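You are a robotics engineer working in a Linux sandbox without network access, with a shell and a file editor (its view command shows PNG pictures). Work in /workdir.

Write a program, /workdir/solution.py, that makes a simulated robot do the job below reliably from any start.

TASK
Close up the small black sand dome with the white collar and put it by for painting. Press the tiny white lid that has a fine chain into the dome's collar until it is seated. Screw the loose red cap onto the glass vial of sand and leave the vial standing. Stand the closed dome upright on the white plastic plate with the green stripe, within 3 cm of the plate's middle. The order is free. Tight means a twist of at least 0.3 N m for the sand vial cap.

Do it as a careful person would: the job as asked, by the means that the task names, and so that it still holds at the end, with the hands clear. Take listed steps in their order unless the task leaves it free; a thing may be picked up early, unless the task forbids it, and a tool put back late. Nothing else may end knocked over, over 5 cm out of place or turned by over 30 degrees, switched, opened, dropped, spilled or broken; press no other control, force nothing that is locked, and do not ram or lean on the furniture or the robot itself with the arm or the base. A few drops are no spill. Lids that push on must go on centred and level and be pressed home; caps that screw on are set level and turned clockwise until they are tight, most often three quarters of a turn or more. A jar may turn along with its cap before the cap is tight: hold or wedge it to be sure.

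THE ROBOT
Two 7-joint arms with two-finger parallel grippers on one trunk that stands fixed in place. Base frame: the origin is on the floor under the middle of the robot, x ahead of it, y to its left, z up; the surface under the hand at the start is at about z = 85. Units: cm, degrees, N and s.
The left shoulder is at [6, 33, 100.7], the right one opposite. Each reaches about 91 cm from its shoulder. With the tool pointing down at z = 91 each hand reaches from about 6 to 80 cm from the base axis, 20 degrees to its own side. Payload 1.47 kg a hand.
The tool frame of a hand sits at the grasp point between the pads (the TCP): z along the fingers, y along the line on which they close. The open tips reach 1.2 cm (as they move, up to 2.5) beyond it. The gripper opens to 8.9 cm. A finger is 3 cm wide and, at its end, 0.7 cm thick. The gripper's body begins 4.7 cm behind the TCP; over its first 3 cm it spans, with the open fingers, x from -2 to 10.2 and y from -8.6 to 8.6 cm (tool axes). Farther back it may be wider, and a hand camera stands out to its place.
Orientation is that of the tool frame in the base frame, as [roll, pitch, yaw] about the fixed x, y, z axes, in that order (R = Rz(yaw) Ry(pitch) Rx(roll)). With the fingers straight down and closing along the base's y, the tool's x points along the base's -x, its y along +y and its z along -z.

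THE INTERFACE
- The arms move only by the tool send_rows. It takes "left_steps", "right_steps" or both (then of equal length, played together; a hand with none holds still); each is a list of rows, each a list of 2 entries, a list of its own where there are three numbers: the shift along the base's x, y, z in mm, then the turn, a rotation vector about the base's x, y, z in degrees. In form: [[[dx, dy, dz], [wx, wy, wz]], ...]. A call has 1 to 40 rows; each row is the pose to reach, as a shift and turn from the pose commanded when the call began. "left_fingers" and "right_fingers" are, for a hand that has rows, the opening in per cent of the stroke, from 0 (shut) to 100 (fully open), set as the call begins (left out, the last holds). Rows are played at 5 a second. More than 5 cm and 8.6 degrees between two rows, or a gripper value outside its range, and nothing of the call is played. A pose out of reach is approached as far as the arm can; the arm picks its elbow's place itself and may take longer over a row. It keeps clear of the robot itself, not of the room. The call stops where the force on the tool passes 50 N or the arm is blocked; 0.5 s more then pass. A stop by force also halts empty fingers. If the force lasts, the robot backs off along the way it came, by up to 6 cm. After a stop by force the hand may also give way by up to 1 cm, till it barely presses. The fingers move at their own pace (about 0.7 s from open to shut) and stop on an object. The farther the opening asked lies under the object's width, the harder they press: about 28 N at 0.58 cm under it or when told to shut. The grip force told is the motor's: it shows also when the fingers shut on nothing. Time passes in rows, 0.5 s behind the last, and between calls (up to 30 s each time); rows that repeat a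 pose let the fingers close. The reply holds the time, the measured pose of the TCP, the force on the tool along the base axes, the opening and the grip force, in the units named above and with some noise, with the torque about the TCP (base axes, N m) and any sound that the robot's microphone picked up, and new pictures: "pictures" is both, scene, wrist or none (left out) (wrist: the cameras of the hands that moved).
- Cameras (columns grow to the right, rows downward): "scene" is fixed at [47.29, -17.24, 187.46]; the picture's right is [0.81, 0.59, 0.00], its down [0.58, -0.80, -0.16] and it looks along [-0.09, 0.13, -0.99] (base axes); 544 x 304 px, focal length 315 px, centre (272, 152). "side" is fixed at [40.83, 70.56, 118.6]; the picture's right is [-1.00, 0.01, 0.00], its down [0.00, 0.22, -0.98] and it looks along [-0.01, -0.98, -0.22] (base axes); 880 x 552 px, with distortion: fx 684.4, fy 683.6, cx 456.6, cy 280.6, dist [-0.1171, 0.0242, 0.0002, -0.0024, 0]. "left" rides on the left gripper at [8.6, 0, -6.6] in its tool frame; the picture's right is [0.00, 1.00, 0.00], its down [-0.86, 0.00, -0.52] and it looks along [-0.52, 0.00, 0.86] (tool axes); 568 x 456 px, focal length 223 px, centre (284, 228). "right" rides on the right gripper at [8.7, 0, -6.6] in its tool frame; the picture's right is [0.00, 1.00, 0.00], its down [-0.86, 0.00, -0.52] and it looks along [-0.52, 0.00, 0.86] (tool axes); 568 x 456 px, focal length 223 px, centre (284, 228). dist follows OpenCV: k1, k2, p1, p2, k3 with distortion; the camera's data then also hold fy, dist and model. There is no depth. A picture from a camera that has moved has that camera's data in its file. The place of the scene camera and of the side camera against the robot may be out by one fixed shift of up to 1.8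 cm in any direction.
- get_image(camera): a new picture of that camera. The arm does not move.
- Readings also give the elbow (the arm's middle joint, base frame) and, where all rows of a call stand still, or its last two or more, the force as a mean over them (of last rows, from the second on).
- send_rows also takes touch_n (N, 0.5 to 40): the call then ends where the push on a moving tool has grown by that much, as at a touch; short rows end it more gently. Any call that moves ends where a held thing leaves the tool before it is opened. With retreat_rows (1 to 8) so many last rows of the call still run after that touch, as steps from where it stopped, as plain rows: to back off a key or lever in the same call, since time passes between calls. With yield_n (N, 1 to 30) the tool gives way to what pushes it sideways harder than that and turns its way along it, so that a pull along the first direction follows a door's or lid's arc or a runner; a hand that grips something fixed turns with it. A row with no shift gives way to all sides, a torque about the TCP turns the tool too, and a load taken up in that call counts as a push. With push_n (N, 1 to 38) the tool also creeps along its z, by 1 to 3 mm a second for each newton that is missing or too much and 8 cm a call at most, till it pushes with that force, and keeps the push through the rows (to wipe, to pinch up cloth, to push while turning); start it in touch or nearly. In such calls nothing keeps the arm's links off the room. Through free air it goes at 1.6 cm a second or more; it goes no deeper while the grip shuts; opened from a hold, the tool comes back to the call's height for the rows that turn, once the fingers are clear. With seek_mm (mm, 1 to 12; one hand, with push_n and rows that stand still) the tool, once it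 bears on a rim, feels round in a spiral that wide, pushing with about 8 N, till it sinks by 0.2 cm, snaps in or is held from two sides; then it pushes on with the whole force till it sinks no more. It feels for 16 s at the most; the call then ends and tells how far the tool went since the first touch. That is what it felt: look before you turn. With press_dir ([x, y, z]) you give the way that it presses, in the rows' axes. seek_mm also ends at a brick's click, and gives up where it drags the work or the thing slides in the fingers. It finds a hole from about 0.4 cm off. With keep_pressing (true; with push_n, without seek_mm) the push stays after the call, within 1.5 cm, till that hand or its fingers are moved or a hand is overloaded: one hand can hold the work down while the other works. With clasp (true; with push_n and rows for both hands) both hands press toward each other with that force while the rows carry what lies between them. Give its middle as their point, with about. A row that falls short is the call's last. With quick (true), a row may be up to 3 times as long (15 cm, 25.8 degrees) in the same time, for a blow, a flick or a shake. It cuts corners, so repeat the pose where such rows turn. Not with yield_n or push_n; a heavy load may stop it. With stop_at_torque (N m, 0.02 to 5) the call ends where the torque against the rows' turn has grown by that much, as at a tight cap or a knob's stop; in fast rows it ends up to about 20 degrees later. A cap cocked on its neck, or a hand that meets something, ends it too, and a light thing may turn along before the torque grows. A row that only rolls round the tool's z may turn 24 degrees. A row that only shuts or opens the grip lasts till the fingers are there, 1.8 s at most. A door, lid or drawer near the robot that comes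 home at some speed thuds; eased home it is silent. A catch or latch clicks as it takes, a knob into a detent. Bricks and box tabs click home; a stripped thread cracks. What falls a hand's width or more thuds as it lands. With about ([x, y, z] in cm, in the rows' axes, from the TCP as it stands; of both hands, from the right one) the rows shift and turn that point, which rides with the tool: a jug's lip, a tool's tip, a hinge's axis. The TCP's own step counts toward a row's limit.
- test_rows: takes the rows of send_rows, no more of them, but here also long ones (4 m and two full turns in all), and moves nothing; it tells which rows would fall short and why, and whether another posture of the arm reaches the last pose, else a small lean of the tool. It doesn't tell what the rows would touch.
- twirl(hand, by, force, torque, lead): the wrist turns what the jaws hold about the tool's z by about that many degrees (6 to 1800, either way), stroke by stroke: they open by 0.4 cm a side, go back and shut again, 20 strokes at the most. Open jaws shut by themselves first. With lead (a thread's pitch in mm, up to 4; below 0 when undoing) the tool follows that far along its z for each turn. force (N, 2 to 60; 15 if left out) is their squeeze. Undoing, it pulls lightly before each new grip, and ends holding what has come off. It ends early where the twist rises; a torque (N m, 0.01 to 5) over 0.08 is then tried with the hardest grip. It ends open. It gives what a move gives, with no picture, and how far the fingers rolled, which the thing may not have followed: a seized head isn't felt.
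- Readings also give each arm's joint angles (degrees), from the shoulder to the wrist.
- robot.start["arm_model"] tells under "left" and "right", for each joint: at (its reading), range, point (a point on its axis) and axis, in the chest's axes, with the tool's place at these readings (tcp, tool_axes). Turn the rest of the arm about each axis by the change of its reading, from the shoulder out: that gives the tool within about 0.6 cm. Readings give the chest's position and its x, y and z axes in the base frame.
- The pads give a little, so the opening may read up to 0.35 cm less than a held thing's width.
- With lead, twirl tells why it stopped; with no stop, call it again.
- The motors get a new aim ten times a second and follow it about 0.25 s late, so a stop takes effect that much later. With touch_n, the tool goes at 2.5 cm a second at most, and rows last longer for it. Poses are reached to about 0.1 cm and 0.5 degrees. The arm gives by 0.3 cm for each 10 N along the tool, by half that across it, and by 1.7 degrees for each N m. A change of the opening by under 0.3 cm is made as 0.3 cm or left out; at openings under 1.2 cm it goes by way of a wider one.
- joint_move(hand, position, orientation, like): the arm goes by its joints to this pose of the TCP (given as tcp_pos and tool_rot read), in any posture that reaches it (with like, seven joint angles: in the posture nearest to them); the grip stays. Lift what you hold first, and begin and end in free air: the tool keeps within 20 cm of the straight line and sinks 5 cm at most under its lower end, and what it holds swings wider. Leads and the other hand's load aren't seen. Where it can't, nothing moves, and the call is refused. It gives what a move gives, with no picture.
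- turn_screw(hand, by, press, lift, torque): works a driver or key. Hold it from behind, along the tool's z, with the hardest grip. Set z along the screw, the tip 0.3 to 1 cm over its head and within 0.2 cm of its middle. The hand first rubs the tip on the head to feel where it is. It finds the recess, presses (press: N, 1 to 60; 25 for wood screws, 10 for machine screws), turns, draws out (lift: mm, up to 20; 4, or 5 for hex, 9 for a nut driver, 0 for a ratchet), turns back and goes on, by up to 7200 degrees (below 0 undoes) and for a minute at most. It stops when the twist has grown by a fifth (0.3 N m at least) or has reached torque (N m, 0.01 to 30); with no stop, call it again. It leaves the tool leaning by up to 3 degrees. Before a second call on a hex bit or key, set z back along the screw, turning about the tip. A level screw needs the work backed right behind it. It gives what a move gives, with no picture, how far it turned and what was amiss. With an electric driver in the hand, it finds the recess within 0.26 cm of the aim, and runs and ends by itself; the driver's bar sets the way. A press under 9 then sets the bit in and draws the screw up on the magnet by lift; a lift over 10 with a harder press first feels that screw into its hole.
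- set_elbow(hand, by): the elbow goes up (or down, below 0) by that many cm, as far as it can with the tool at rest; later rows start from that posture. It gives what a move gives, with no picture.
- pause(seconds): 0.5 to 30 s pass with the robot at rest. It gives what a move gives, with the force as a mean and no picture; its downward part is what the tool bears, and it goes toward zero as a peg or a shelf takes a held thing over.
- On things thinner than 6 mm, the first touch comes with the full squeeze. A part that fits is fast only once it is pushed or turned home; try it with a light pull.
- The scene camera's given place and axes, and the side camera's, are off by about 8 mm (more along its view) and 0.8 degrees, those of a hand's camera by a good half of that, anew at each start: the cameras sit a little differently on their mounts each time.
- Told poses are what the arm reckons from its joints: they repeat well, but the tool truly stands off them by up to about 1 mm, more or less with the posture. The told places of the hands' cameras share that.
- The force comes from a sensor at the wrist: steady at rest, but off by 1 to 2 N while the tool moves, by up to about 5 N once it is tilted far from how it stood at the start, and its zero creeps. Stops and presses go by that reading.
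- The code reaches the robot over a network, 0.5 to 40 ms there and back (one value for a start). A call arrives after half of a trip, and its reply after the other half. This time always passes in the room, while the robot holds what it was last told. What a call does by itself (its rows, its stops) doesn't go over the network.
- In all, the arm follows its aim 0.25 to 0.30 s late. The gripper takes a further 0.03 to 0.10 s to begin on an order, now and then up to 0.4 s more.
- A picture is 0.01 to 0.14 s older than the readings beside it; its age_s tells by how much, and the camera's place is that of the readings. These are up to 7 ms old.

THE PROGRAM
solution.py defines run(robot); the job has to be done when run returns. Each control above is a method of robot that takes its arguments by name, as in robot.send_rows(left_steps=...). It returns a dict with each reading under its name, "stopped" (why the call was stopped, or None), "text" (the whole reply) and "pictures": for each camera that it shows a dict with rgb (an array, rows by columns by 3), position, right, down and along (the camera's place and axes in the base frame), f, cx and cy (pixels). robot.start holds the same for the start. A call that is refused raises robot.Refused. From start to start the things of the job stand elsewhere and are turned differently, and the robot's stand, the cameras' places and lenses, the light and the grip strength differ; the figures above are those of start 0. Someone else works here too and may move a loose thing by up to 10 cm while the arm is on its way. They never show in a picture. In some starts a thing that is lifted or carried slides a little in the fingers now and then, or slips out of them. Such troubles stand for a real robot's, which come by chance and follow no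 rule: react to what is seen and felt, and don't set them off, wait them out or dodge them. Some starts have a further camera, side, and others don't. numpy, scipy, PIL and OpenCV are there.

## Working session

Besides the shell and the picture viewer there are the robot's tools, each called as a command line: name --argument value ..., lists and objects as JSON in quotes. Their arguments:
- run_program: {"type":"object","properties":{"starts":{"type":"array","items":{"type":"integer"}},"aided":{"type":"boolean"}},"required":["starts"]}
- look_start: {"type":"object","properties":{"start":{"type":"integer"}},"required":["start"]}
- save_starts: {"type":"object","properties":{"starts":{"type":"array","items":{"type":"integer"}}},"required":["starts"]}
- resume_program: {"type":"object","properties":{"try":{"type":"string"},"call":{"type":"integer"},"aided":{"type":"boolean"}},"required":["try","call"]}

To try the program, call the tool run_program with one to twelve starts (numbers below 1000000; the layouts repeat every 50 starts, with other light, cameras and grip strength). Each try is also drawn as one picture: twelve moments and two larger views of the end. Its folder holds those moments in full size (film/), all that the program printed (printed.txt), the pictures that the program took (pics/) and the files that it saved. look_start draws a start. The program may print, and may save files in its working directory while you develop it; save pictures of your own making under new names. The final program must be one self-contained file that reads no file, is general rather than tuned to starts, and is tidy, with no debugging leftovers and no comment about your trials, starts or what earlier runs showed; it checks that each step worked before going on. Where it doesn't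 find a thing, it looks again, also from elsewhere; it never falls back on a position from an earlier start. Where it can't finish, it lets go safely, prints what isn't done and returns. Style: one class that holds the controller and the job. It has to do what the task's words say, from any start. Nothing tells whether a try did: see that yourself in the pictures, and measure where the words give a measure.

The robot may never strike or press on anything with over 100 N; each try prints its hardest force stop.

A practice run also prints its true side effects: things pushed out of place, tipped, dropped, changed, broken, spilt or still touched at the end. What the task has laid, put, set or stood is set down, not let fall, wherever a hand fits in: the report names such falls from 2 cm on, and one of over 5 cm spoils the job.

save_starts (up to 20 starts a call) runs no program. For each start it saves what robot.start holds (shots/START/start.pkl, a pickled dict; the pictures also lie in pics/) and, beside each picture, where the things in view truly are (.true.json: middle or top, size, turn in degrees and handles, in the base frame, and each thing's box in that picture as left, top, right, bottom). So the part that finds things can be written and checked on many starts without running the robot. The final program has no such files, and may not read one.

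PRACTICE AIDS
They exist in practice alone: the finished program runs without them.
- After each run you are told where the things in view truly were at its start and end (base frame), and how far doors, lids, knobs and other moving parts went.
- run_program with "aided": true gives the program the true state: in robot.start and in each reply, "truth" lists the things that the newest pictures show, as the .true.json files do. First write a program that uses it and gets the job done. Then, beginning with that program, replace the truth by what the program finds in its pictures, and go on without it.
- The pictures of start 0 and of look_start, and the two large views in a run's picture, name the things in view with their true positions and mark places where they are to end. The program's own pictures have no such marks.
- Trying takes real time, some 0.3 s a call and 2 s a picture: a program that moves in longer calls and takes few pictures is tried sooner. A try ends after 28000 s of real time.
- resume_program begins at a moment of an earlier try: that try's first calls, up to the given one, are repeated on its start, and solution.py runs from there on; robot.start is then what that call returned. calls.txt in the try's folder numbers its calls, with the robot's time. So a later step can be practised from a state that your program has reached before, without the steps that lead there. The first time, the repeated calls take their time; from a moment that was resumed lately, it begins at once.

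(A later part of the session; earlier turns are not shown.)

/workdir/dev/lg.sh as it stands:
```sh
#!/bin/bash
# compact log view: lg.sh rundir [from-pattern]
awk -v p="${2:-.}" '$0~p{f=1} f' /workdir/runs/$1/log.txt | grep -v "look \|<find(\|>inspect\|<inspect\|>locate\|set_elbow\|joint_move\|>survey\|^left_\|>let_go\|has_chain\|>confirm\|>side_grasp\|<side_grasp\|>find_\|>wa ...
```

```bash
cd /workdir; cat src/2_eyes.py; cat src/6_locate.py
```

```text
    # ---- pictures and the cameras' mounts ----

    def look(self, hand):
        return self.take_in(hand, self.robot.get_image(camera=hand)["pictures"][hand])

    def take_in(self, hand, picture):
        u, _, v = np.linalg.svd(np.column_stack([picture["right"], picture["down"], picture["along"]]))
        view = SimpleNamespace(
            hand=hand, log=np.log(np.float32(picture["rgb"]) + 12), told=(np.array(picture["position"], float), u @ v),
            lens=np.array([[picture["f"], 0, picture["cx"] - 0.5], [0, picture["f"], picture["cy"] - 0.5], [0, 0, 1]]),
            tool=self.pose(hand), gap=self.gap(hand), drift=0)
        view.grey = view.log.mean(2)
        view.free = self.free_pixels(view)
        return view

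    def free_pixels(self, view, margin=4):
        """Where the gripper does not hide the scene."""
        mask = np.ones(view.grey.shape, np.uint8)
        place, axes = view.tool
        for box in gripper_boxes(view.gap)[:14]:
            corners = np.array(list(itertools.product(*box))) @ axes.T + place
            cv2.fillConvexPoly(mask, cv2.convexHull(self.project(view, corners).round().astype(np.int32)), 0)
        mask[int(len(mask) * 0.86):] = 0
        return cv2.erode(mask, None, iterations=margin if self.mount[view.hand].any() else 20)

    def camera(self, view, mount=None):
        """The camera's place and axes, corrected for how it sits on its mount."""
        mount = self.mount[view.hand] if mount is None else mount
        place, axes = view.told
        return place + view.drift + axes @ mount[:3], axes @ Rotation.from_rotvec(mount[3:6]).as_matrix()

    def project(self, view, points):
        place, axes = self.camera(view)
        seen = (np.asarray(points) - place) @ (view.lens @ axes.T).T
        return seen[..., :2] / np.maximum(seen[..., 2:], 0.5)

    def plane(self, view, z):
        """The homography from (x, y) on the level plane at z to the view's pixels."""
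        place, axes = self.camera(view)
        return view.lens @ axes.T @ np.column_stack([[1, 0, 0], [0, 1, 0], z * UP - place])

    def flatten(self, view, image, z, grid, outside=0, how=cv2.INTER_LINEAR):
        """An image of the view, drawn onto a grid (corner, cell, shape) on the level plane at z."""
        (x, y), cell, shape = grid
        onto = self.plane(view, z) @ [[0, cell, x], [cell, 0, y], [0, 0, 1]]
        flat = cv2.warpPerspective(image, onto, shape[::-1], flags=how | cv2.WARP_INVERSE_MAP,
                                   borderValue=[outside] * 4)
        depth = np.add.outer(onto[2, 1] * np.arange(shape[0]), onto[2, 0] * np.arange(shape[1])) + onto[2, 2]
        flat[depth < 1] = outside
        return flat

    @staticmethod
    def grain(grey, size=2.0):
        """The fine texture of an image, with its contrast evened out."""
        fine = grey - cv2.GaussianBlur(grey, (0, 0), size)
        return fine / np.sqrt(cv2.GaussianBlur(fine * fine, (0, 0), size * 1.5) + 0.004 ** 2)

    def match_table(self, one, two, coarse):
        """Rays, in each camera's axes, to the same patches of the table top."""
        places = [self.camera(view)[0] for view in (one, two)]
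        cell = coarse * (max(places[0][2], places[1][2]) - self.table) / one.lens[0, 0]
        size = int(520 / coarse)
        corner = (places[0] + places[1])[:2] / 2 - cell * size / 2
        grid, flats, shared = (corner, cell, (size, size)), [], 1
        for view, place in zip((one, two), places):
            blur = 0.8 * cell * view.lens[0, 0] / (place[2] - self.table)
            flat = self.flatten(view, cv2.GaussianBlur(view.grey, (0, 0), blur), self.table, grid)
            flats.append(np.uint8(np.clip(128 + 45 * self.grain(flat, 3.0), 0, 255)))
            shared = shared & self.flatten(view, view.free, self.table, grid)
        spots = np.argwhere(cv2.erode(shared, np.ones((25, 25), np.uint8))[::10, ::10])[:, ::-1].astype(np.float32) * 10
        if len(spots) < 10:
            return None
        ahead = cv2.calcOpticalFlowPyrLK(*flats, spots, None, winSize=(25, 25), maxLevel=1)[0]
        back, _, error = cv2.calcOpticalFlowPyrLK(*flats[::-1], ahead, None, winSize=(25, 25), maxLevel=1)
        good = (np.linalg.norm(back - spots, axis=1) < 0.3) & (error[:, 0] < 32)
        rays = []
        for view, found in ((one, spots), (two, ahead)):
            place, axes = self.camera(view)
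            points = np.column_stack([corner + found[good, ::-1] * cell, np.full(good.sum(), self.table)])
            rays.append((points - place) @ axes)
        return *(SimpleNamespace(told=view.told, drift=0) for view in (one, two)), *rays, cell

    def fit_mount(self, hand, matches):
        """Fit a camera's mount, and the table's height till a touch has told it, so that matched rays meet."""
        def misses(values):
            found = [values[:6] / [3, 3, 3, 0.03, 0.03, 0.03]]
            for one, two, rays1, rays2, cell in matches:
                spots = []
                for view, rays in ((one, rays1), (two, rays2)):
                    place, axes = self.camera(view, values)
                    rays = rays @ axes.T
                    spots.append(place + rays * ((self.table + values[6:].sum() - place[2]) / rays[:, 2:]))
                found.append((spots[0] - spots[1])[:, :2].ravel() / cell)
            return np.concatenate(found)

        values = self.mount[hand] if self.rim else np.append(self.mount[hand], 0)
        for scale in (1, 0.25):
            values = least_squares(misses, values, loss="cauchy", f_scale=scale,
                                   x_scale=[1, 1, 1, 0.03, 0.03, 0.03, 1][:len(values)]).x
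        self.mount[hand], self.table = values[:6], self.table + values[6:].sum()

    def calibrate(self, views, rounds=(1,)):
        """Improve one hand's camera mount with the table top as these views show it, from coarse to fine."""
        hand = views[0].hand
        for coarse in rounds:
            matches = [self.match_table(one, two, coarse) for one, two in itertools.combinations(views, 2)]
            matches = self.matches[hand] + [match for match in matches if match]
            self.fit_mount(hand, matches)
        self.matches[hand] = matches
        for view in views:
            view.free = self.free_pixels(view)

    # ---- locating ----

    def survey(self, hand):
        """Look over one half of the bench from above."""
        self.park(OTHER[hand])
        views = []
        for x, y, yaw, lean in SURVEY:
            place = np.array([x, y * SIDE[hand], self.table + 24])
            self.travel(hand, place, np.array([yaw * SIDE[hand], lean, 0.0]), STROKE)
            views.append(self.look(hand))
        if not self.matches[hand]:
            self.calibrate(views, rounds=(4, 2, 1))
        self.sweep(views, deep=True)
        self.overview[hand] = views
        self.fuse(self.overview["left"] + self.overview["right"], *AREA, 20)
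        self.map_room()

    def scan(self, hand, spot, height, yaws, gap=STROKE):
        """Pictures from above a spot, from several sides."""
        skin, views = self.skin(gripper_boxes(gap)), []
        yaws = SIDE[hand] * np.array(yaws, float)
        for yaw in yaws[::1 if abs(yaws[0] - self.aim[hand][1][0]) < abs(yaws[-1] - self.aim[hand][1][0]) else -1]:
            place, angles = np.append(spot[:2], self.table + height) + 3 * heading(yaw), np.array([yaw, 0, 0])
            while self.spare_reach(hand, place, angles) < 0:
                place = place + heading(SIDE[hand] * self.inward(hand, place))
            while place[2] < self.table + 24 and self.clearance(hand, skin, place - UP, angles) < 1:
                place = place + UP
            self.travel(hand, place, angles, gap)
            views.append(self.look(hand))
        self.views = views
        return views

    def fit(self, views, name, spot):
        """The pose (x, y, z, bearing, tilt) of a thing that the views show near a spot, with its merit."""
        if name == "plate":
            return np.append(spot, self.table + 0.4), 1
        pixels = [self.project(view, [[*spot, self.table + 1]]) for view in views]
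        views = [view for view, pixel in zip(views, pixels) if self.sample(view.free, pixel)[0, 0]][:4] or views
        found, base = [], self.table
        if name == "lid":
            base += ndimage.median_filter(self.relief, 3)[tuple(self.cell(spot))]
        for shape, stuff, height, tilt in THINGS[name].lies:
            merits, spread = self.judge(views, shape, stuff), np.array([0.22, 0.22, 0.1, 30 * (tilt > 0), 0])
            for bearing in range(0, 360, 90) if tilt else [0]:
                guess = np.array([*spot, base + height, bearing, tilt])
                found.append(self.climb(merits, guess, spread, [0, 0, 0.25, 0, 0]))
        return max(found, key=lambda fitted: fitted[1])

    def shows(self, point, stuff):
        """Whether the last close views show this stuff round a point."""
        ring = point + 0.25 * heading(np.arange(0, 360, 30))
        seen = [self.sample(self.likeness(view, stuff), self.project(view, ring)) for view in self.views]
        return np.median(seen) > 0.5

    def find(self, views, name, near=(6, 0), within=80):
        """Poses that the thing may have, as far as these views tell, with their merit, the best first."""
        found = []
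        for merit, spot in [found for found in self.spot(views, name) if np.linalg.norm(found[1] - near) < within][:5]:
            pose, shaped = self.fit(views, name, spot)
            found.append((merit * shaped, pose))
        return sorted(found, key=lambda rated: -rated[0])

    def has_chain(self, views, lid):
        """Whether a chain or its bar lies beside the lid."""
        merits, guess = self.bar_judge(views), lid[:3] - 1.5 * heading(lid[3]) * (lid[4] > 30) - 0.5 * UP
        return any(self.climb(merits, np.append(guess, [bearing, 90]), np.array([1, 1, 0.05, 30, 0]),
                              [0.01, 0.01, 1, 0, 0])[1] > 0.08 for bearing in range(0, 180, 30))

    def orient_cap(self, cap):
        """The cap's pose with its axis toward the closed face. The open face shows by the shadow inside it."""
        if cap[4]:
            wrong = "cap" in self.places and heading(*cap[3:]) @ heading(*self.places["cap"][3:]) < 0
        else:
            ring = cap[:3] + 0.55 * UP + 1.05 * heading(np.arange(0, 360, 15))
            shading = [np.ptp(self.sample(view.log, self.project(view, ring))[..., 0]) for view in self.views]
            wrong = np.median(shading) > 0.4
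        return np.append(cap[:3], [cap[3] + 180, 180 - cap[4]]) if wrong else cap

    def inspect(self, hand, name, spot):
        """Look for a thing closely round a spot. Returns its pose, or None."""
        for _ in range(3):
            views = self.scan(hand, spot, *SCANS.get(name, (12, (50, 130, 210))))
            if len(self.matches[hand]) < 40:
                self.calibrate(views)
            if name == "lid":
                self.sweep(views, deep=False)
                self.fuse(views, spot[:2] - 12, spot[:2] + 12, 2)
            near = [pose for merit, pose in self.find(views, name, spot[:2], 13)
                    if merit > THINGS[name].merit and (name != "lid" or self.has_chain(views, pose))]
            if not near:
                return None
            if np.linalg.norm(near[0][:2] - spot[:2]) < 3:
                return self.orient_cap(near[0]) if name == "cap" else near[0]
            spot = near[0]
        return None

    def candidates(self, name):
        """Spots to look for a thing at: where it was last, then what the surveys suggest, old and new."""
        if name in self.places:
            yield self.places[name]
        for fresh in (False, True):
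            for hand in SIDE if fresh else ():
                self.survey(hand)
            for _, pose in self.find(self.overview["left"] + self.overview["right"], name)[:3]:
                yield pose

    def locate(self, hand, name):
        for spot in self.candidates(name):
            self.park(OTHER[hand])
            pose = self.inspect(hand, name, spot)
            if pose is not None:
                self.note(name, pose)
                return pose
        raise self.Setback(f"the {name} is not to be found")

    def take_stock(self):
        for hand in SIDE:
            self.survey(hand)
        for name in ("dome", "vial", "cap", "plate"):
            for _, pose in self.find(self.overview["left"] + self.overview["right"], name)[:1]:
                self.note(name, pose)
        return True
```

```bash
cd /workdir; dev/lg.sh 078_start161 "" 220 | head -60
```

```text
>take_stock() #0 t=0
>close_dome() #24 t=61
 <locate = [36.76 -7.94 89.06]
 <shows([36.76 -7.94 89.06],white) = False
 <locate = [47.62 -8.19 84.65]
 >dome_hindrance() #50 t=128
 <choose(left,2.50,(([36.76 -7.94 91.69],[280 0 0],0))) = ([36.76 -7.94 91.69],[280 0 0],0.00)
 <choose(right,0,<88>) = ([28.7 -14.51 92.7 ],[-175 0 -55],0.67)
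 <choose(right,0,<32>) = ([33.93 -17.95 92.7 ],[-140 0 -55],0.17)
 <dome_hindrance = 0.42
 >feel_collar([36.76 -7.94 89.06]) #50 t=128
 >push_down([36.76 -7.94 89.06],2) #50 t=128
 mv l #52 [36.77, -7.93, 93.08] [127. 0. 0.] F [0.4, -0.5, 0.4] Tz 0.01 g 0.0 22.4 
 mv l #53 [36.77, -7.98, 91.85] [127. -0. -0.] F [0.3, -0.5, 0.6] Tz 0.01 g 0.0 22.1 stop 
 <push_down = 0.37
 <feel_collar = [36.76 -7.94 89.42]
 >take(left,lid) #54 t=141
 <locate = [68.57 16.42 86.18 92.58 76. ]
 >pick(left,lid,[68.57 16.42 86.18 92.58 76. ]) #62 t=163
 <choose(left,1.96,grasps) = ([68.34 17.59 87.98],[101. -62. 0.],6.53)
 mv l #65 [68.28, 17.65, 88.37] [101. -62. 0.] F [0.0, -0.7, 0.6] Tz 0.02 g 1.9 0.0 
 mv l #66 [68.29, 17.67, 87.92] [101. -62. 1.] F [0.0, -0.8, 1.2] Tz 0.02 g 1.9 0.0 stop 
 holds lid True 1.39 18.3
 >thread_lid([36.76 -7.94 89.42]) #69 t=188
 <choose(right,0,<88>) = ([28.7 -14.51 93.14],[-175 0 -55],0.67)
 <choose(right,0,<32>) = ([33.93 -17.95 93.14],[-140 0 -55],0.17)
 >align((<v76>,<v74>,<v77>),[36.76 -7.94 89.42]) #77 t=210
 climb ([36.73 -7.84 89.31],0.59)
 climb ([36.74 -7.73 89.25],0.61)
 climb ([36.62 -7.77 89.21],0.62)
 climb ([36.88 -8.12 89.22],0.80)
 <align = [36.76 -7.94 89.42]
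 <find_bar = ([36.68 -8.37 91.55],[0.93 0.32 -0.2 ])
 >tug([36.87 -6.11 93.98],[36.76 -7.94 89.42]) #79 t=226
 <tug = True
 >stand_lid((<v87>,<v89>,<v90>),[36.76 -7.94 89.42]) #90 t=239
 climb ([36.81 -7.81 91.38 -89.96 -4.04],0.44)
 mv l #93 [37.01, -6.01, 91.78] [280. 9. -8.] F [0.1, -0.2, 0.1] Tz 0.01 g 1.39 18.0 stop 
<close_dome = False
>close_dome() #95 t=248
 <locate = [36.75 -7.98 89.41]
 <shows([36.75 -7.98 89.41],white) = True
 <lid_on_dome = [37.01 -7.55 90.13 45.67 0. ]
 >dome_hindrance() #104 t=265
 <choose(left,2.50,(([36.75 -7.98 92.05],[280 0 0],0))) = ([36.75 -7.98 92.05],[280 0 0],0.00)
 <choose(right,0,<88>) = ([28.69 -14.56 93.07],[-175 0 -55],0.67)
 <choose(right,0,<32>) = ([33.92 -17.99 93.07],[-140 0 -55],0.17)
 <dome_hindrance = 0.42
 >centre_lid([36.75 -7.98 89.42],[37.01 -7.55 90.13 45.67 0. ]) #104 t=265
 >pick(left,lid,[37.01 -7.55 90.13 45.67 0. ]) #104 t=265
 <choose(left,1.96,grasps) = ([37.01 -7.55 92.26],[128. -0. 0.],0.00)
 mv l #106 [37.09, -7.56, 92.61] [128. -0. 0.] F [0.2, -0.1, 0.1] Tz 0.02 g 1.9 0.1 
 mv l #107 [37.08, -7.55, 92.3] [128. -0. 0.] F [0.0, -0.3, -0.1] Tz 0.02 g 1.9 0.1 
 holds lid True 1.43 18.0
 >dip_lid([-0.56 0. 2.83],[128. -0. 0.],[36.75 -7.98 89.42]) #108 t=278
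 >guide([-0.56 0. 2.83],[128. -0. 0.],[36.75 -7.98 89.42],((0.42,0.50,20),(0.42,0.15,20),(0.42,0.05,20),(0.42,-0.05,20)..)..) #109 t=280
 mv l #110 [36.26, -7.32, 92.76] [128. -20. 0.] F [0.1, -0.1, 0.1] Tz 0.02 g 1.43 17.3 
 mv l #111 [36.26, -7.34, 92.42] [128. -20. 0.] F [0.2, -0.6, -0.5] Tz 0.03 g 1.43 17.9 
 mv l #112 [36.26, -7.35, 92.41] [128. -20. 0.] F [0.4, -0.8, 2.2] Tz 0.03 g 1.43 17.7 
 <guide = False
```

```bash
cd /workdir; for d in runs/0[4-7]*_start*; do if grep -q "^>take_stock" $d/log.txt 2>/dev/null; then v=$(grep -A6 ">feel_collar" $d/log.txt | grep "<push_down" | head -1 | sed 's/.*= \([-0-9.]*\).*/\1/'); [ -n "$v" ] && echo -n "$(basename $d | sed 's/_start/:/')=$v "; fi; done; echo; cat src/5_fit.py; cat src/6b_pick.py
```

```text
054:105=0.06 054:107=-0.04 054:108=-0.02 054:109=-0.05 054:110=-0.04 054:111=0.01 054:78=0.02 054:79=-0.19 058:109=-0.01 058:111=0.05 058:112=0.03 058:113=-0.02 058:114=-0.03 058:115=-0.02 058:116=0.04 058:117=-0.02 059:111=0.07 059:112=-0.01 059:115=-0.02 059:117=-0.03 059:118=-0.03 059:119=-0.02 059:120=-0.04 059:121=-0.01 063:122=-0.10 063:123=-0.01 063:124=-0.08 063:125=-0.16 063:126=-0.05 063:127=-0.08 063:128=-0.01 063:129=-0.18 073:150=0.04 073:151=0.02 073:152=-0.08 073:153=0.16 073:154=-0.06 073:155=0.01 073:156=-0.10 073:157=-0.07 078:158=-0.07 078:159=0.06 078:160=0.00 078:161=0.37 078:162=0.13 078:163=0.01 078:164=-0.03 078:165=-0.02 
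    # ---- fitting shapes to the pictures ----

    @staticmethod
    def sample(image, pixels):
        pixels = np.float32(pixels).reshape(len(pixels), -1, 2)
        return cv2.remap(image, pixels[..., 0], pixels[..., 1], cv2.INTER_LINEAR)

    def outline(self, view, shape, centres, axes):
        """For each pose of a turned shape, points round its outline in the view, and their normals."""
        one = unit(np.cross(axes, [0.31, 0.23, 0.11]))
        turn = heading(np.arange(0, 360, 15))[:, :2]
        rim = np.einsum("tk,knd->ntd", turn, np.array([one, np.cross(axes, one)]))
        rims = np.concatenate([(centres + axes * height)[:, None] + rim * radius for height, radius in shape], axis=1)
        pixels = self.project(view, rims)
        middle = pixels.mean(1, keepdims=True)
        ways = heading(np.arange(0, 360, 7.5))[:, :2]
        reach = ((pixels - middle) @ ways.T).max(1)[:, None] / np.maximum(ways @ ways.T, 1e-3)
        return middle + reach.min(2)[..., None] * ways, ways[reach.argmin(2)]

    def judge(self, views, shape, stuff):
        """A function that tells, for each view, how well poses (x, y, z, bearing, tilt) fit the edges in it."""
        images = []
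        for view in views:
            red, _, blue = cv2.split(view.log)
            colour = view.log[..., 0] - view.log[..., 1] if stuff == "red" else red - blue
            like = np.ones_like(red) if stuff is None else self.likeness(view, stuff)
            layers = np.dstack([view.grey, 1.5 * colour, like, np.float32(view.free)])
            images.append(cv2.GaussianBlur(layers, (0, 0), 0.6))

        def merits(poses):
            found = []
            for view, image in zip(views, images):
                rim, normals = self.outline(view, shape, poses[:, :3], heading(poses[:, 3], poses[:, 4]))
                near, far, inside = (self.sample(image, pixels) for pixels in
                                     (rim - 0.8 * normals, rim + 0.8 * normals, rim - 2.0 * normals))
                edge = np.sqrt(np.linalg.norm(near[..., :2] - far[..., :2], axis=2) + 0.02) - 0.15
                found.append((edge * inside[..., 2] * far[..., 3] - 0.15 * (1 - inside[..., 2])).mean(1))
            return np.array(found)

        return merits

    def climb(self, merits, guess, spread, leash=0):
        """The best pose near a guess, by random search, with its merit. The leash is the cost of straying."""
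        kept, merit = np.empty((0, len(guess))), np.empty(0)
        for k in range(22):
            seeds = kept[self.random.integers(len(kept), size=80)] if k else np.tile(guess, (240, 1))
            tries = seeds + self.random.normal(size=seeds.shape) * spread * 0.84 ** k
            kept = np.vstack([kept, tries])
            merit = np.append(merit, merits(tries).mean(0) - ((tries - guess) ** 2 * leash).sum(1))
            best = np.argsort(-merit)[:12]
            kept, merit = kept[best], merit[best]
        return kept.mean(0), merit[0]

    # ---- picking up and setting down ----

    def grasps(self, hand, thing, pose, floor, yaws):
        """Grasps across a thing's axis, with the fingers as nearly along it as the surface under it allows."""
        for yaw in yaws:
            ahead, aside, up = heading(pose[3] - yaw, pose[4])
            slope, skew = (np.degrees(np.arctan2(ahead, up)) + 150) % 360 - 150, np.degrees(np.arcsin(aside))
            for lean in {np.clip(-slope, -62, 30), *((-40, 0) if pose[4] > 40 else ())} if abs(skew) < 19 else ():
                angles, cant = np.array([yaw, lean, 0.0]), abs(slope + lean)
                out, _, down = heading(0, abs(lean))
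                corner = np.clip(1.5 - (pose[2] - self.table - floor - thing.depth * down) / max(out, 0.01), 0, 1.05)
                spot = [np.sign(lean) * corner, 0, tip_reach(thing.width) - thing.depth]
                awkward = abs(SIDE[hand] * yaw - self.inward(hand, pose)) / 200
                regrasp = (60 - 45 * (self.fumbles % 4)) * (cant > 22)
                yield pose[:3] - attitude(angles) @ spot, angles, 0.04 * skew ** 2 + cant / 20 + awkward + regrasp

    def confirm(self, hand, name, pose):
        """Make sure, just before the fingers go round it, that the dome or the vial still stands where it stood."""
        merits = self.judge([self.look(hand)], *((BODY, "black") if name == "dome" else (VIAL, None)))
        if self.climb(merits, pose, np.array([0.1, 0.1, 0.1, 0, 0]), [0.3, 0.3, 0.3, 0, 0])[1] < 0.2:
            raise self.Setback(f"the {name} has been moved")

    def pick(self, hand, name, pose, under=None, yaws=None):
        """Close the fingers on a thing, which may rest on another. Keeps where it is in the tool frame."""
        thing = THINGS[name]._replace(depth=0.37) if under == "dome" else THINGS[name]
        gap, floor = 1.4 * thing.width, pose[2] - 0.7 - self.table if name == "lid" and not under else 0
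        self.map_room((name, under), floor)
        grasps = self.grasps(hand, thing, pose, floor, yaws or SIDE[hand] * np.arange(20, 290, 3))
        place, angles, _ = self.choose(hand, gap, grasps)
        if place is None:
            raise self.Setback(f"the {name} is out of reach")
        self.fumbles += 1
        self.map_room(floor=floor)
        self.travel(hand, place + max(4, thing.depth + 2.5) * UP, angles, gap)
        if thing.height > 4:
            self.confirm(hand, name, pose)
        if self.move(hand, place + 0.4 * UP, step=0.4, touch_n=4):
            raise self.Setback(f"something is in the way of the {name}")
        if self.move(hand, place - 0.3 * UP * (angles[1] < -45), step=0.1, touch_n=2):
            self.shift(hand, 0.03 * UP)
        self.fingers(hand, thing.width - 0.5)
        if not self.holds(hand, name):
            raise self.Setback(f"the fingers missed the {name}")
        (place, axes), self.fumbles = self.pose(hand), 0
        self.held[hand] = SimpleNamespace(name=name, spot=(pose[:3] - place) @ axes * [1, 0, 1],
                                          axis=heading(pose[3], pose[4]) @ axes, free=under != "dome")
        self.map_room(floor=floor)
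        return self.held[hand]

    def carried(self, hand, held):
        """The pose of a thing in the fingers."""
        place, axes = self.pose(hand)
        x, y, z = axes @ held.axis
        return np.append(place + axes @ held.spot, np.degrees([np.arctan2(y, x), np.arctan2(np.hypot(x, y), z)]))

    def lift(self, hand, name, pose):
        held = self.pick(hand, name, pose)
        self.shift(hand, (4.5 if name == "lid" else 1.5) * UP, step=0.4)
        return held

    def take(self, hand, name):
        """Lift a thing off the bench, with the fingers along its axis; if need be, lay it down better first."""
        for _ in range(5):
            pose = self.locate(hand, name)
            if self.ease(hand, pose) < min(0, self.ease(OTHER[hand], pose)):
                self.carry(name, [])
            elif -self.lift(hand, name, pose).axis[2] > (0.87 if name == "lid" else 0.99):
                return
            else:
                self.lay(hand, self.free_spots(hand, pose))
        raise self.Setback(f"the {name} does not lie so that it can be taken")

    def carry(self, name, spots):
        """Move a thing to the best of these spots or, if no hand reaches both, to where either hand can get it."""
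        within = {hand: [(spot, cost) for spot, cost in spots if self.ease(hand, spot) > 1] for hand in SIDE}
        hand = max(("right", "left"), key=lambda hand: (min(self.ease(hand, self.places[name]), 2), bool(within[hand])))
        pose = self.locate(hand, name)
        self.lift(hand, name, pose)
        self.lay(hand, within[hand] or self.free_spots(hand, pose))

    def make_way(self, hindrance, **offers):
        """Move the first of these things that has a spot, on offer or free, at which the hindrance is small."""
        for name in filter(self.places.__contains__, offers):
            pose, good = self.places[name], []
            for spot, cost in offers[name] + self.free_spots("right", pose, 30):
                self.places[name] = spot
                good.append((spot, cost, hindrance()))
            self.places[name] = pose
            self.map_room()
            good = [(spot, cost + left) for spot, cost, left in good if left < 0.8 * HINDRANCE]
            if good:
                return self.carry(name, good)
        raise self.Setback("there is no room to work in")

    def free_spots(self, hand, origin, count=6):
        """Bare places on the bench, each with a cost for the way there, for what stands near and for the reach."""
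        bare = self.band(self.section(self.overview["left"] + self.overview["right"], "wood", 0), 0, 5)[::15, ::15]
        spots = np.array([[*AREA[0] + cell * 15 * CELL, self.table] for cell in np.argwhere(bare > 0.8)]).reshape(-1, 3)
        costs = (np.linalg.norm(spots - origin[:3], axis=1) / 15 - self.leeway(spots).clip(0, 9) / 1.5
                 + np.linalg.norm(spots[:, :2] - [48, 12 * SIDE[hand]], axis=1) / 10
                 + [sum(max(0, 4 - self.ease(side, spot)) for side in SIDE) / 2 for spot in spots])
        return [(spots[k], costs[k]) for k in np.argsort(costs)[:count]]

    def lay(self, hand, spots):
        """Set the held thing down at one of these spots, as nearly the way it should rest as the hand can turn it."""
        held, options = self.held[hand], []
        cant, hang = np.degrees(np.arctan2(-held.axis[0], -held.axis[2])), THINGS[held.name].hang
        ways = [(90, 76), (270, -76)] if held.name == "lid" else [(yaw, 0) for yaw in range(20, 290, 10)]
        for (spot, cost), (yaw, slope) in itertools.product(spots, ways):
            angles = np.array([SIDE[hand] * yaw, np.clip(cant - slope, -62, 30), 0])
            cost += abs(cant - slope - angles[1]) / 10 + abs(angles[0] - self.aim[hand][1][0]) / 200
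            options.append((spot + hang * UP - attitude(angles) @ held.spot, angles, cost))
        place, angles, _ = self.choose(hand, 1.4 * THINGS[held.name].width, options)
        if place is None:
            raise self.Setback(f"there is no place for the {held.name}")
        trail = heading(90 * SIDE[hand]) * 0.6 * (held.name == "lid")
        self.travel(hand, place + 1.5 * UP - 4 * trail, angles)
        if not self.shift(hand, 6 * (trail - UP), step=0.15, touch_n=3):
            raise self.Setback(f"the {held.name} found nothing to rest on")
        self.let_go(hand)

    def let_go(self, hand):
        """Open the fingers and draw them back along their length."""
        held, (place, axes) = self.held[hand], self.pose(hand)
        if held or place[2] < self.table + 18:
            self.held[hand] = None
            if held:
                self.note(held.name, self.carried(hand, held))
            self.fingers(hand, max(self.gap(hand), THINGS[held.name].width if held else 0) + 1.1)
            self.shift(hand, -5 * axes[:, 2], step=0.7)

    def feel_in(self, hand, place, pitch):
        """Dab round a place where the held thing rests on a rim, on two grids. Returns whether it sank in."""
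        grid = np.array([a * heading(0) + b * heading(60) for a, b in itertools.product(range(-3, 4), repeat=2)])
        between = grid + heading(30) / np.sqrt(3)
        for offset in sorted(grid, key=np.linalg.norm)[:19] + sorted(between, key=np.linalg.norm)[:27]:
            way = np.tile(np.concatenate(self.aim[hand]), (10, 1))
            way[2:, :2] = (place + pitch * offset)[:2]
            way[:, 2] = place[2] + np.array([0.4, 0.6, 0.6, 0.5, 0.3, 0.15, 0.05, -0.05, -0.13, -0.2])
            self.follow(hand, way, hold=2)
            if self.pose(hand)[0][2] < place[2] - 0.11:
                return True
        self.shift(hand, 0.8 * UP, step=0.4)
        return False
```

```bash
cd /workdir; cat dev/wrap.py | head -120; grep -n "look l" runs/078_start161/log.txt | sed 's/  */ /g' | cut -c1-200 | head -50
```

```text
# ======== dev wrapper ========
import sys, pickle, time, traceback, functools, os
np.set_printoptions(precision=2, suppress=True, linewidth=220)
LOG = open('log.txt', 'w')
def log(*a):
    LOG.write(" ".join(map(str, a)) + "\n"); LOG.flush()
def brief(v):
    if isinstance(v, SimpleNamespace): return f'<v{getattr(v,"n","")}>'
    if isinstance(v, np.ndarray): return str(v.round(2)).replace('\n','') if v.size < 13 else f'<{v.shape}>'
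    if isinstance(v, (list, tuple)): return '(' + ','.join(brief(x) for x in v[:4]) + (')' if len(v) < 5 else '..)') if len(v) < 15 else f'<{len(v)}>'
    if isinstance(v, (float, np.floating)): return f'{v:.2f}'
    return getattr(v, '__name__', str(v))[:60]
class Spy:
    KEEP = ('sand dome', 'sand vial', 'sand vial cap', 'chained dome lid', 'lid chain toggle', 'styrene plate')
    def __init__(s, robot):
        s.r = robot; s.start = robot.start; s.Refused = robot.Refused; s.calls = 0; s.q = [0]; s.t = 0; s.T = {}; s.note(robot.start)
    def note(s, r):
        s.now = {t['name']: t for t in r.get('truth') or [] if t['name'] in s.KEEP and 'centre' in t}; s.T.update(s.now)
    def __getattr__(s, n):
        def call(**k):
            r = getattr(s.r, n)(**k); s.calls += 1
            if r.get('truth'): s.note(r)
            if n in ('set_elbow', 'joint_move'): log('      ', n, np.round(s.q).astype(int), np.round(r[k['hand'] + '_joint angles']).astype(int), r[k['hand'] + '_elbow'], r['clock'] - s.t)
            if 'clock' in r and n == 'send_rows': s.t = r['clock']; s.q = r[('left' if 'left_steps' in k else 'right') + '_joint angles']
            if r.get('heard'): log('      HEARD', r['heard'])
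            if r.get('stopped') and 'as was asked' not in r['stopped']: log('      STOP', s.calls, r['stopped'][:150])
            return r
        return call
def truth(J, *names):
    return ' '.join(f"[{n.split()[-1]} {t['centre']}" + ''.join(f' {k}={t[k]}' for k in ('tilt', 'axis') if k in t) + ']' for n, t in J.robot.now.items() if not names or n.split()[-1] in names)
DEPTH = [0]
def traced(name):
    f = getattr(Job, name)
    @functools.wraps(f)
    def g(self, *a, **k):
        t = time.process_time(); quiet = name in QUIET
        if not quiet: log('  ' * DEPTH[0] + f'>{name}{brief(a)} #{self.robot.calls} t={self.state["clock"]:.0f}')
        DEPTH[0] += 1
        try: r = f(self, *a, **k)
        except Exception as e:
            log('  ' * DEPTH[0] + f'!{name} {e!r} #{self.robot.calls}'); raise
        finally: DEPTH[0] -= 1
        if quiet or r is not None: log('  ' * DEPTH[0] + f'<{name}{brief(a) if quiet else ""} = {brief(r)} ({time.process_time() - t:.1f}s)')
        return r
    setattr(Job, name, g)
QUIET = 'find choose has_chain shows'.split()
SKIP = 'fit_mount ease lift rest carried orient_cap note round_about grasps twist find_collar insist run spot fit calibrate bar_judge span Setback line follow upright carry spare_reach route lid_grasps pose gap aim_here move shift fingers holds reaches inward straighten park look take_in free_pixels camera project plane flatten grain match_table sweep fuse cell map_room skin leeway clearance travel likeness section band oblong sample outline judge climb candidates scan'.split()
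for _n, _f in list(vars(Job).items()):
    if not _n.startswith('_') and _n not in SKIP and type(_f).__name__ == 'function': traced(_n)
_look = Job.look
def look(self, hand):
    p = self.robot.get_image(camera=hand)['pictures'][hand]; v = self.take_in(hand, p); v.n = self.robot.calls
    pickle.dump((p, self.robot.now, {k: x for k, x in self.state.items() if k not in ('pictures', 'truth')}, hand, dict(self.mount), self.table), open(f'v{v.n}.pkl', 'wb'))
    log('  ' * DEPTH[0] + f'look {hand[0]} v{v.n}', brief(np.concatenate(self.aim[hand]).round(1)), truth(self, *SHOW))
    return v
Job.look = look
_move = Job.follow
def move(self, hand, *a, **k):
    try: r = _move(self, hand, *a, **k); return r
    finally:
        S = self.state
        if VERBOSE or sys.exc_info()[0] or k.keys() & {'touch_n', 'stop_at_torque'} or sys._getframe(1).f_code.co_name in ('feel_in',) or sys._getframe(2).f_code.co_name == 'guide' or sys._getframe(2).f_code.co_name == 'tighten' or np.linalg.norm(S[hand + '_contact_force']) > 6:
            log('  ' * DEPTH[0] + f'mv {hand[0]} #{self.robot.calls}', S[hand + '_tcp_pos'], brief(self.aim[hand][1].round()), 'F', S[hand + '_contact_force'], 'Tz', S[hand + '_ft_torque'][2], 'g', S[hand + '_finger_gap'], S[hand + '_finger_force'], 'stop' if S['stopped'] else '', np.round(S[hand + '_joint angles']).astype(int) if VERBOSE or sys.exc_info()[0] else '', brief(a[0][-1].round(1)) if sys.exc_info()[0] else '', S['text'][:200] if sys.exc_info()[0] else '')
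Job.follow = move
import builtins
def print(*a):
    log('PRINT', *a)
    if not str(a[0]).startswith(('Setback','The lid may')): builtins.print(*a)
_climb = Job.climb
def climb(self, *a, **k):
    r = _climb(self, *a, **k)
    if sys._getframe(1).f_code.co_name in CLIMBS or sys._getframe(2).f_code.co_name in CLIMBS: log('  ' * DEPTH[0] + 'climb', brief(r))
    return r
Job.climb = climb
CLIMBS = ('confirm', 'find_bar_x', 'examine_cap', 'find_held_lid', 'align')
VERBOSE = False; SHOW = ()
def run(robot):
    J = Job(Spy(robot))
    try: main(J)
    except Exception: log(traceback.format_exc()); print(traceback.format_exc().splitlines()[-1][:150])
    import resource; log('RSS', resource.getrusage(0).ru_maxrss // 1024, 'CPU', time.process_time())
    state = {k: v for k, v in vars(J).items() if k in ('mount', 'table', 'relief', 'places', 'aim')}
    pickle.dump(state, open('state.pkl', 'wb'))
_holds = Job.holds
def holds(self, hand, name):
    r = _holds(self, hand, name); log('  ' * DEPTH[0] + 'holds', name, r, self.gap(hand), self.state[hand + '_finger_force']); return r
Job.holds = holds
def main(J): J.run()
def restore(J, d):
    vars(J).update({k: v for k, v in pickle.load(open(f'/workdir/runs/{d}/state.pkl', 'rb')).items() if k != 'aim'}); J.map_room()
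    for h in SIDE:
        J.aim[h] = None, np.array([160. * SIDE[h], 0, 0]); J.aim_here(h)
def zf(J, h='left'):
    S = J.state; return f"{np.array(S[h + '_tcp_pos'])} F{np.array(S.get(h + '_mean force', S[h + '_contact_force']))} g{S[h + '_finger_gap']}"
4: look l v4 [ 46. 24. 109. 10. 0. 0.] [dome [39.6, -3.4, 87.2] tilt=0] [vial [47.6, -8.1, 88.3] tilt=0] [plate [36.7, -29.1, 85.2] tilt=0] [lid [68.6, 16.3, 86.0] tilt=76]
5: look l v6 [ 62. 26. 109. 70. -25. 0.] [dome [39.6, -3.4, 87.2] tilt=0] [vial [47.6, -8.1, 88.3] tilt=0] [plate [36.7, -29.1, 85.2] tilt=0] [lid [68.6, 16.3, 86.0] tilt=76]
6: look l v8 [ 60. 10. 109. 30. 10. 0.] [dome [39.6, -3.4, 87.2] tilt=0] [vial [47.6, -8.1, 88.3] tilt=0] [plate [36.7, -29.1, 85.2] tilt=0] [lid [68.6, 16.3, 86.0] tilt=76]
7: look l v10 [ 52. 16. 109. 150. -10. 0.] [dome [39.6, -3.4, 87.2] tilt=0] [vial [47.6, -8.1, 88.3] tilt=0] [plate [36.7, -29.1, 85.2] tilt=0] [lid [68.6, 16.3, 86.0] tilt=76]
8: look l v12 [ 44. 2. 109. 100. -25. 0.] [dome [39.6, -3.4, 87.2] tilt=0] [vial [47.6, -8.1, 88.3] tilt=0] [plate [36.7, -29.1, 85.2] tilt=0] [cap [51.0, -23.0, 85.5] tilt=0] [lid [68.6, 16.3, 86.0] 
24: look l v27 [42. -1.7 94.5 40. 0. 0. ] [dome [36.7, -7.9, 87.2] tilt=0] [vial [47.6, -8.1, 88.3] tilt=0] [plate [36.7, -29.1, 85.2] tilt=0] [cap [51.0, -23.0, 85.5] tilt=0] [lid [68.6, 16.3, 86.0] 
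25: look l v29 [ 38.2 -1. 94.5 120. 0. 0. ] [dome [36.7, -7.9, 87.2] tilt=0] [vial [47.6, -8.1, 88.3] tilt=0] [plate [36.7, -29.1, 85.2] tilt=0] [cap [51.0, -23.0, 85.5] tilt=0] [lid [68.6, 16.3, 86.0
26: look l v31 [ 36.8 -4.6 94.5 200. 0. 0. ] [dome [36.7, -7.9, 87.2] tilt=0] [vial [47.6, -8.1, 88.3] tilt=0] [plate [36.7, -29.1, 85.2] tilt=0] [cap [51.0, -23.0, 85.5] tilt=0] [lid [68.6, 16.3, 86.
27: look l v33 [ 40.2 -6.5 94.5 280. 0. 0. ] [dome [36.7, -7.9, 87.2] tilt=0] [vial [47.6, -8.1, 88.3] tilt=0] [plate [36.7, -29.1, 85.2] tilt=0] [cap [51.0, -23.0, 85.5] tilt=0] [lid [68.6, 16.3, 86.
29: look l v35 [ 37.3 -10.9 94.2 280. 0. 0. ] [dome [36.7, -7.9, 87.2] tilt=0] [vial [47.6, -8.1, 88.3] tilt=0] [plate [36.7, -29.1, 85.2] tilt=0] [cap [51.0, -23.0, 85.5] tilt=0] [lid [68.6, 16.3, 86
30: look l v37 [ 33.9 -9. 94.2 200. 0. 0. ] [dome [36.7, -7.9, 87.2] tilt=0] [vial [47.6, -8.1, 88.3] tilt=0] [plate [36.7, -29.1, 85.2] tilt=0] [cap [51.0, -23.0, 85.5] tilt=0] [lid [68.6, 16.3, 86.0
32: look l v40 [ 35.2 -5.4 94.2 120. 0. 0. ] [dome [36.7, -7.9, 87.2] tilt=0] [vial [47.6, -8.1, 88.3] tilt=0] [plate [36.7, -29.1, 85.2] tilt=0] [cap [51.0, -23.0, 85.5] tilt=0] [lid [68.6, 16.3, 86.
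34: look l v43 [39. -6. 94.2 40. 0. 0. ] [dome [36.7, -7.9, 87.2] tilt=0] [vial [47.6, -8.1, 88.3] tilt=0] [plate [36.7, -29.1, 85.2] tilt=0] [cap [51.0, -23.0, 85.5] tilt=0] [lid [68.6, 16.3, 86.0] t
43: look l v46 [49.5 -6.1 96.7 50. 0. 0. ] [dome [36.7, -7.9, 87.2] tilt=0] [vial [47.6, -8.1, 88.3] tilt=0] [plate [36.7, -29.1, 85.2] tilt=0] [cap [51.0, -23.0, 85.5] tilt=0] [lid [68.6, 16.3, 86.0]
44: look l v48 [ 45.7 -6.1 96.7 130. 0. 0. ] [dome [36.7, -7.9, 87.2] tilt=0] [vial [47.6, -8.1, 88.3] tilt=0] [plate [36.7, -29.1, 85.2] tilt=0] [cap [51.0, -23.0, 85.5] tilt=0] [lid [68.6, 16.3, 86.
45: look l v50 [ 45. -9.9 96.7 210. 0. 0. ] [dome [36.7, -7.9, 87.2] tilt=0] [vial [47.6, -8.1, 88.3] tilt=0] [plate [36.7, -29.1, 85.2] tilt=0] [cap [51.0, -23.0, 85.5] tilt=0] [lid [68.6, 16.3, 86.0
66: look l v56 [70. 18.4 97. 40. 0. 0. ] [dome [36.7, -7.9, 87.2] tilt=0] [vial [47.6, -8.1, 88.3] tilt=0] [plate [36.7, -29.1, 85.2] tilt=0] [lid [68.6, 16.3, 86.0] tilt=76] [toggle [66.9, 15.5, 85.6
67: look l v58 [ 67.9 19.2 97. 105. 0. 0. ] [dome [36.7, -7.9, 87.2] tilt=0] [vial [47.6, -8.1, 88.3] tilt=0] [plate [36.7, -29.1, 85.2] tilt=0] [lid [68.6, 16.3, 86.0] tilt=76] [toggle [66.9, 15.5, 8
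68: look l v60 [ 65.7 16.8 97. 170. 0. 0. ] [dome [36.7, -7.9, 87.2] tilt=0] [vial [47.6, -8.1, 88.3] tilt=0] [plate [36.7, -29.1, 85.2] tilt=0] [lid [68.6, 16.3, 86.0] tilt=76] [toggle [66.9, 15.5, 8
69: look l v62 [ 67. 13.8 97. 235. 0. 0. ] [dome [36.7, -7.9, 87.2] tilt=0] [vial [47.6, -8.1, 88.3] tilt=0] [plate [36.7, -29.1, 85.2] tilt=0] [lid [68.6, 16.3, 86.0] tilt=76] [toggle [66.9, 15.5, 85
88: look l v77 [ 36.8 -6.5 96.1 280. 13.6 -8. ] [dome [36.7, -7.9, 87.2] tilt=0] [vial [47.6, -8.1, 88.3] tilt=0] [plate [36.7, -29.1, 85.2] tilt=0] [lid [36.7, -8.2, 94.4] tilt=5] [toggle [36.7, -8.4
106: look l v90 [ 36.9 -6.1 92.8 280. 13.6 -8. ] [dome [36.7, -7.9, 87.2] tilt=0] [vial [47.6, -8.1, 88.3] tilt=0] [plate [36.7, -29.1, 85.2] tilt=0] [lid [36.8, -7.7, 91.0] tilt=5] [cap [51.0, -23.0,
117: look l v98 [ 37.3 -10.9 94.5 280. 0. 0. ] [dome [36.7, -8.0, 87.2] tilt=0] [vial [47.6, -8.1, 88.3] tilt=0] [plate [36.7, -29.1, 85.2] tilt=0] [lid [37.0, -7.5, 89.8] tilt=0] [cap [51.0, -23.0, 8
118: look l v100 [ 33.9 -9. 94.5 200. 0. 0. ] [dome [36.7, -8.0, 87.2] tilt=0] [vial [47.6, -8.1, 88.3] tilt=0] [plate [36.7, -29.1, 85.2] tilt=0] [lid [37.0, -7.5, 89.8] tilt=0] [cap [51.0, -23.0, 85
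119: look l v102 [ 35.3 -5.3 94.5 120. 0. 0. ] [dome [36.7, -8.0, 87.2] tilt=0] [vial [47.6, -8.1, 88.3] tilt=0] [plate [36.7, -29.1, 85.2] tilt=0] [lid [37.0, -7.5, 89.8] tilt=0] [cap [51.0, -23.0, 8
120: look l v104 [39.1 -6. 94.5 40. 0. 0. ] [dome [36.7, -8.0, 87.2] tilt=0] [vial [47.6, -8.1, 88.3] tilt=0] [plate [36.7, -29.1, 85.2] tilt=0] [lid [37.0, -7.5, 89.8] tilt=0] [cap [51.0, -23.0, 85.5
186: look l v145 [ 36.7 -7.9 93.6 280. 0.1 0.3] [dome [36.5, -7.9, 87.2] tilt=0] [vial [47.6, -8.1, 88.3] tilt=0] [plate [36.7, -29.1, 85.2] tilt=0] [lid [36.7, -8.1, 91.1] tilt=1] [cap [51.0, -23.0, 
204: look l v152 [ 37.3 -10.9 94.5 280. 0. 0. ] [dome [36.5, -7.9, 87.2] tilt=0] [vial [47.6, -8.1, 88.3] tilt=0] [plate [36.7, -29.1, 85.2] tilt=0] [lid [36.6, -7.8, 89.6] tilt=23] [cap [51.0, -23.0,
205: look l v154 [ 33.9 -9. 94.5 200. 0. 0. ] [dome [36.5, -7.9, 87.2] tilt=0] [vial [47.6, -8.1, 88.3] tilt=0] [plate [36.7, -29.1, 85.2] tilt=0] [lid [36.6, -7.8, 89.6] tilt=23] [cap [51.0, -23.0, 8
206: look l v156 [ 35.2 -5.4 94.5 120. 0. 0. ] [dome [36.5, -7.9, 87.2] tilt=0] [vial [47.6, -8.1, 88.3] tilt=0] [plate [36.7, -29.1, 85.2] tilt=0] [lid [36.6, -7.8, 89.6] tilt=23] [cap [51.0, -23.0, 
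207: look l v158 [39. -6.1 94.5 40. 0. 0. ] [dome [36.5, -7.9, 87.2] tilt=0] [vial [47.6, -8.1, 88.3] tilt=0] [plate [36.7, -29.1, 85.2] tilt=0] [lid [36.6, -7.8, 89.6] tilt=23] [cap [51.0, -23.0, 85.
242: look l v176 [38.9 -6. 94.5 40. 0. 0. ] [dome [36.6, -8.0, 87.2] tilt=0] [vial [47.6, -8.1, 88.3] tilt=0] [plate [36.7, -29.1, 85.2] tilt=0] [lid [36.8, -8.0, 89.6] tilt=26] [cap [51.0, -23.0, 85.
243: look l v178 [ 35.1 -5.3 94.5 120. 0. 0. ] [dome [36.6, -8.0, 87.2] tilt=0] [vial [47.6, -8.1, 88.3] tilt=0] [plate [36.7, -29.1, 85.2] tilt=0] [lid [36.8, -8.0, 89.6] tilt=26] [cap [51.0, -23.0, 
244: look l v180 [ 33.8 -8.9 94.5 200. 0. 0. ] [dome [36.6, -8.0, 87.2] tilt=0] [vial [47.6, -8.1, 88.3] tilt=0] [plate [36.7, -29.1, 85.2] tilt=0] [lid [36.8, -8.0, 89.6] tilt=26] [cap [51.0, -23.0, 
245: look l v182 [ 37.1 -10.9 94.5 280. 0. 0. ] [dome [36.6, -8.0, 87.2] tilt=0] [vial [47.6, -8.1, 88.3] tilt=0] [plate [36.7, -29.1, 85.2] tilt=0] [lid [36.8, -8.0, 89.6] tilt=26] [cap [51.0, -23.0,
273: look l v194 [ 36.7 -8.1 93.5 280. 0.1 0.1] [dome [36.6, -7.9, 87.2] tilt=0] [vial [47.6, -8.1, 88.3] tilt=0] [plate [36.7, -29.1, 85.2] tilt=0] [lid [36.4, -7.9, 91.1] tilt=26] [cap [51.0, -23.0,
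284: look l v198 [ 36.7 -8.1 93.5 280. 0.1 0.1] [dome [36.6, -7.9, 87.2] tilt=0] [vial [47.6, -8.1, 88.3] tilt=0] [plate [36.7, -29.1, 85.2] tilt=0] [lid [36.4, -7.9, 91.1] tilt=26] [cap [51.0, -23.0,
296: look l v206 [ 37.2 -11. 94.5 280. 0. 0. ] [dome [36.6, -7.9, 87.2] tilt=0] [vial [47.6, -8.1, 88.3] tilt=0] [plate [36.7, -29.1, 85.2] tilt=0] [lid [36.6, -8.3, 89.8] tilt=0] [cap [51.0, -23.0, 8
297: look l v208 [ 33.9 -9.1 94.5 200. 0. 0. ] [dome [36.6, -7.9, 87.2] tilt=0] [vial [47.6, -8.1, 88.3] tilt=0] [plate [36.7, -29.1, 85.2] tilt=0] [lid [36.6, -8.3, 89.8] tilt=0] [cap [51.0, -23.0, 8
298: look l v210 [ 35.2 -5.4 94.5 120. 0. 0. ] [dome [36.6, -7.9, 87.2] tilt=0] [vial [47.6, -8.1, 88.3] tilt=0] [plate [36.7, -29.1, 85.2] tilt=0] [lid [36.6, -8.3, 89.8] tilt=0] [cap [51.0, -23.0, 8
299: look l v212 [39. -6.1 94.5 40. 0. 0. ] [dome [36.6, -7.9, 87.2] tilt=0] [vial [47.6, -8.1, 88.3] tilt=0] [plate [36.7, -29.1, 85.2] tilt=0] [lid [36.6, -8.3, 89.8] tilt=0] [cap [51.0, -23.0, 85.5
368: look l v254 [38.9 -6.1 94.5 40. 0. 0. ] [dome [36.3, -7.6, 87.2] tilt=0] [vial [47.6, -8.1, 88.3] tilt=0] [plate [36.7, -29.1, 85.2] tilt=0] [lid [36.3, -7.5, 89.3] tilt=0] [cap [51.0, -23.0, 85.
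369: look l v256 [ 35.1 -5.4 94.5 120. 0. 0. ] [dome [36.3, -7.6, 87.2] tilt=0] [vial [47.6, -8.1, 88.3] tilt=0] [plate [36.7, -29.1, 85.2] tilt=0] [lid [36.3, -7.5, 89.3] tilt=0] [cap [51.0, -23.0, 8
370: look l v258 [ 33.8 -9.1 94.5 200. 0. 0. ] [dome [36.3, -7.6, 87.2] tilt=0] [vial [47.6, -8.1, 88.3] tilt=0] [plate [36.7, -29.1, 85.2] tilt=0] [lid [36.3, -7.5, 89.3] tilt=0] [cap [51.0, -23.0, 8
371: look l v260 [ 37.1 -11. 94.5 280. 0. 0. ] [dome [36.3, -7.6, 87.2] tilt=0] [vial [47.6, -8.1, 88.3] tilt=0] [plate [36.7, -29.1, 85.2] tilt=0] [lid [36.3, -7.5, 89.3] tilt=0] [cap [51.0, -23.0, 8
400: look l v271 [38.6 -5.7 94.5 40. 0. 0. ] [dome [36.3, -7.6, 87.2] tilt=0] [vial [47.6, -8.1, 88.3] tilt=0] [plate [36.7, -29.1, 85.2] tilt=0] [lid [36.3, -7.6, 89.2] tilt=0] [cap [51.0, -23.0, 85.
401: look l v273 [ 34.8 -5. 94.5 120. 0. 0. ] [dome [36.3, -7.6, 87.2] tilt=0] [vial [47.6, -8.1, 88.3] tilt=0] [plate [36.7, -29.1, 85.2] tilt=0] [lid [36.3, -7.6, 89.2] tilt=0] [cap [51.0, -23.0, 85
402: look l v275 [ 33.5 -8.6 94.5 200. 0. 0. ] [dome [36.3, -7.6, 87.2] tilt=0] [vial [47.6, -8.1, 88.3] tilt=0] [plate [36.7, -29.1, 85.2] tilt=0] [lid [36.3, -7.6, 89.2] tilt=0] [cap [51.0, -23.0, 8
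403: look l v277 [ 36.9 -10.6 94.5 280. 0. 0. ] [dome [36.3, -7.6, 87.2] tilt=0] [vial [47.6, -8.1, 88.3] tilt=0] [plate [36.7, -29.1, 85.2] tilt=0] [lid [36.3, -7.6, 89.2] tilt=0] [cap [51.0, -23.0, 
412: look l v279 [ 45. -9.7 97. 210. 0. 0. ] [dome [36.3, -7.6, 87.2] tilt=0] [vial [47.6, -8.1, 88.3] tilt=0] [plate [36.7, -29.1, 85.2] tilt=0] [lid [36.3, -7.6, 89.2] tilt=0] [cap [51.0, -23.0, 85.
```

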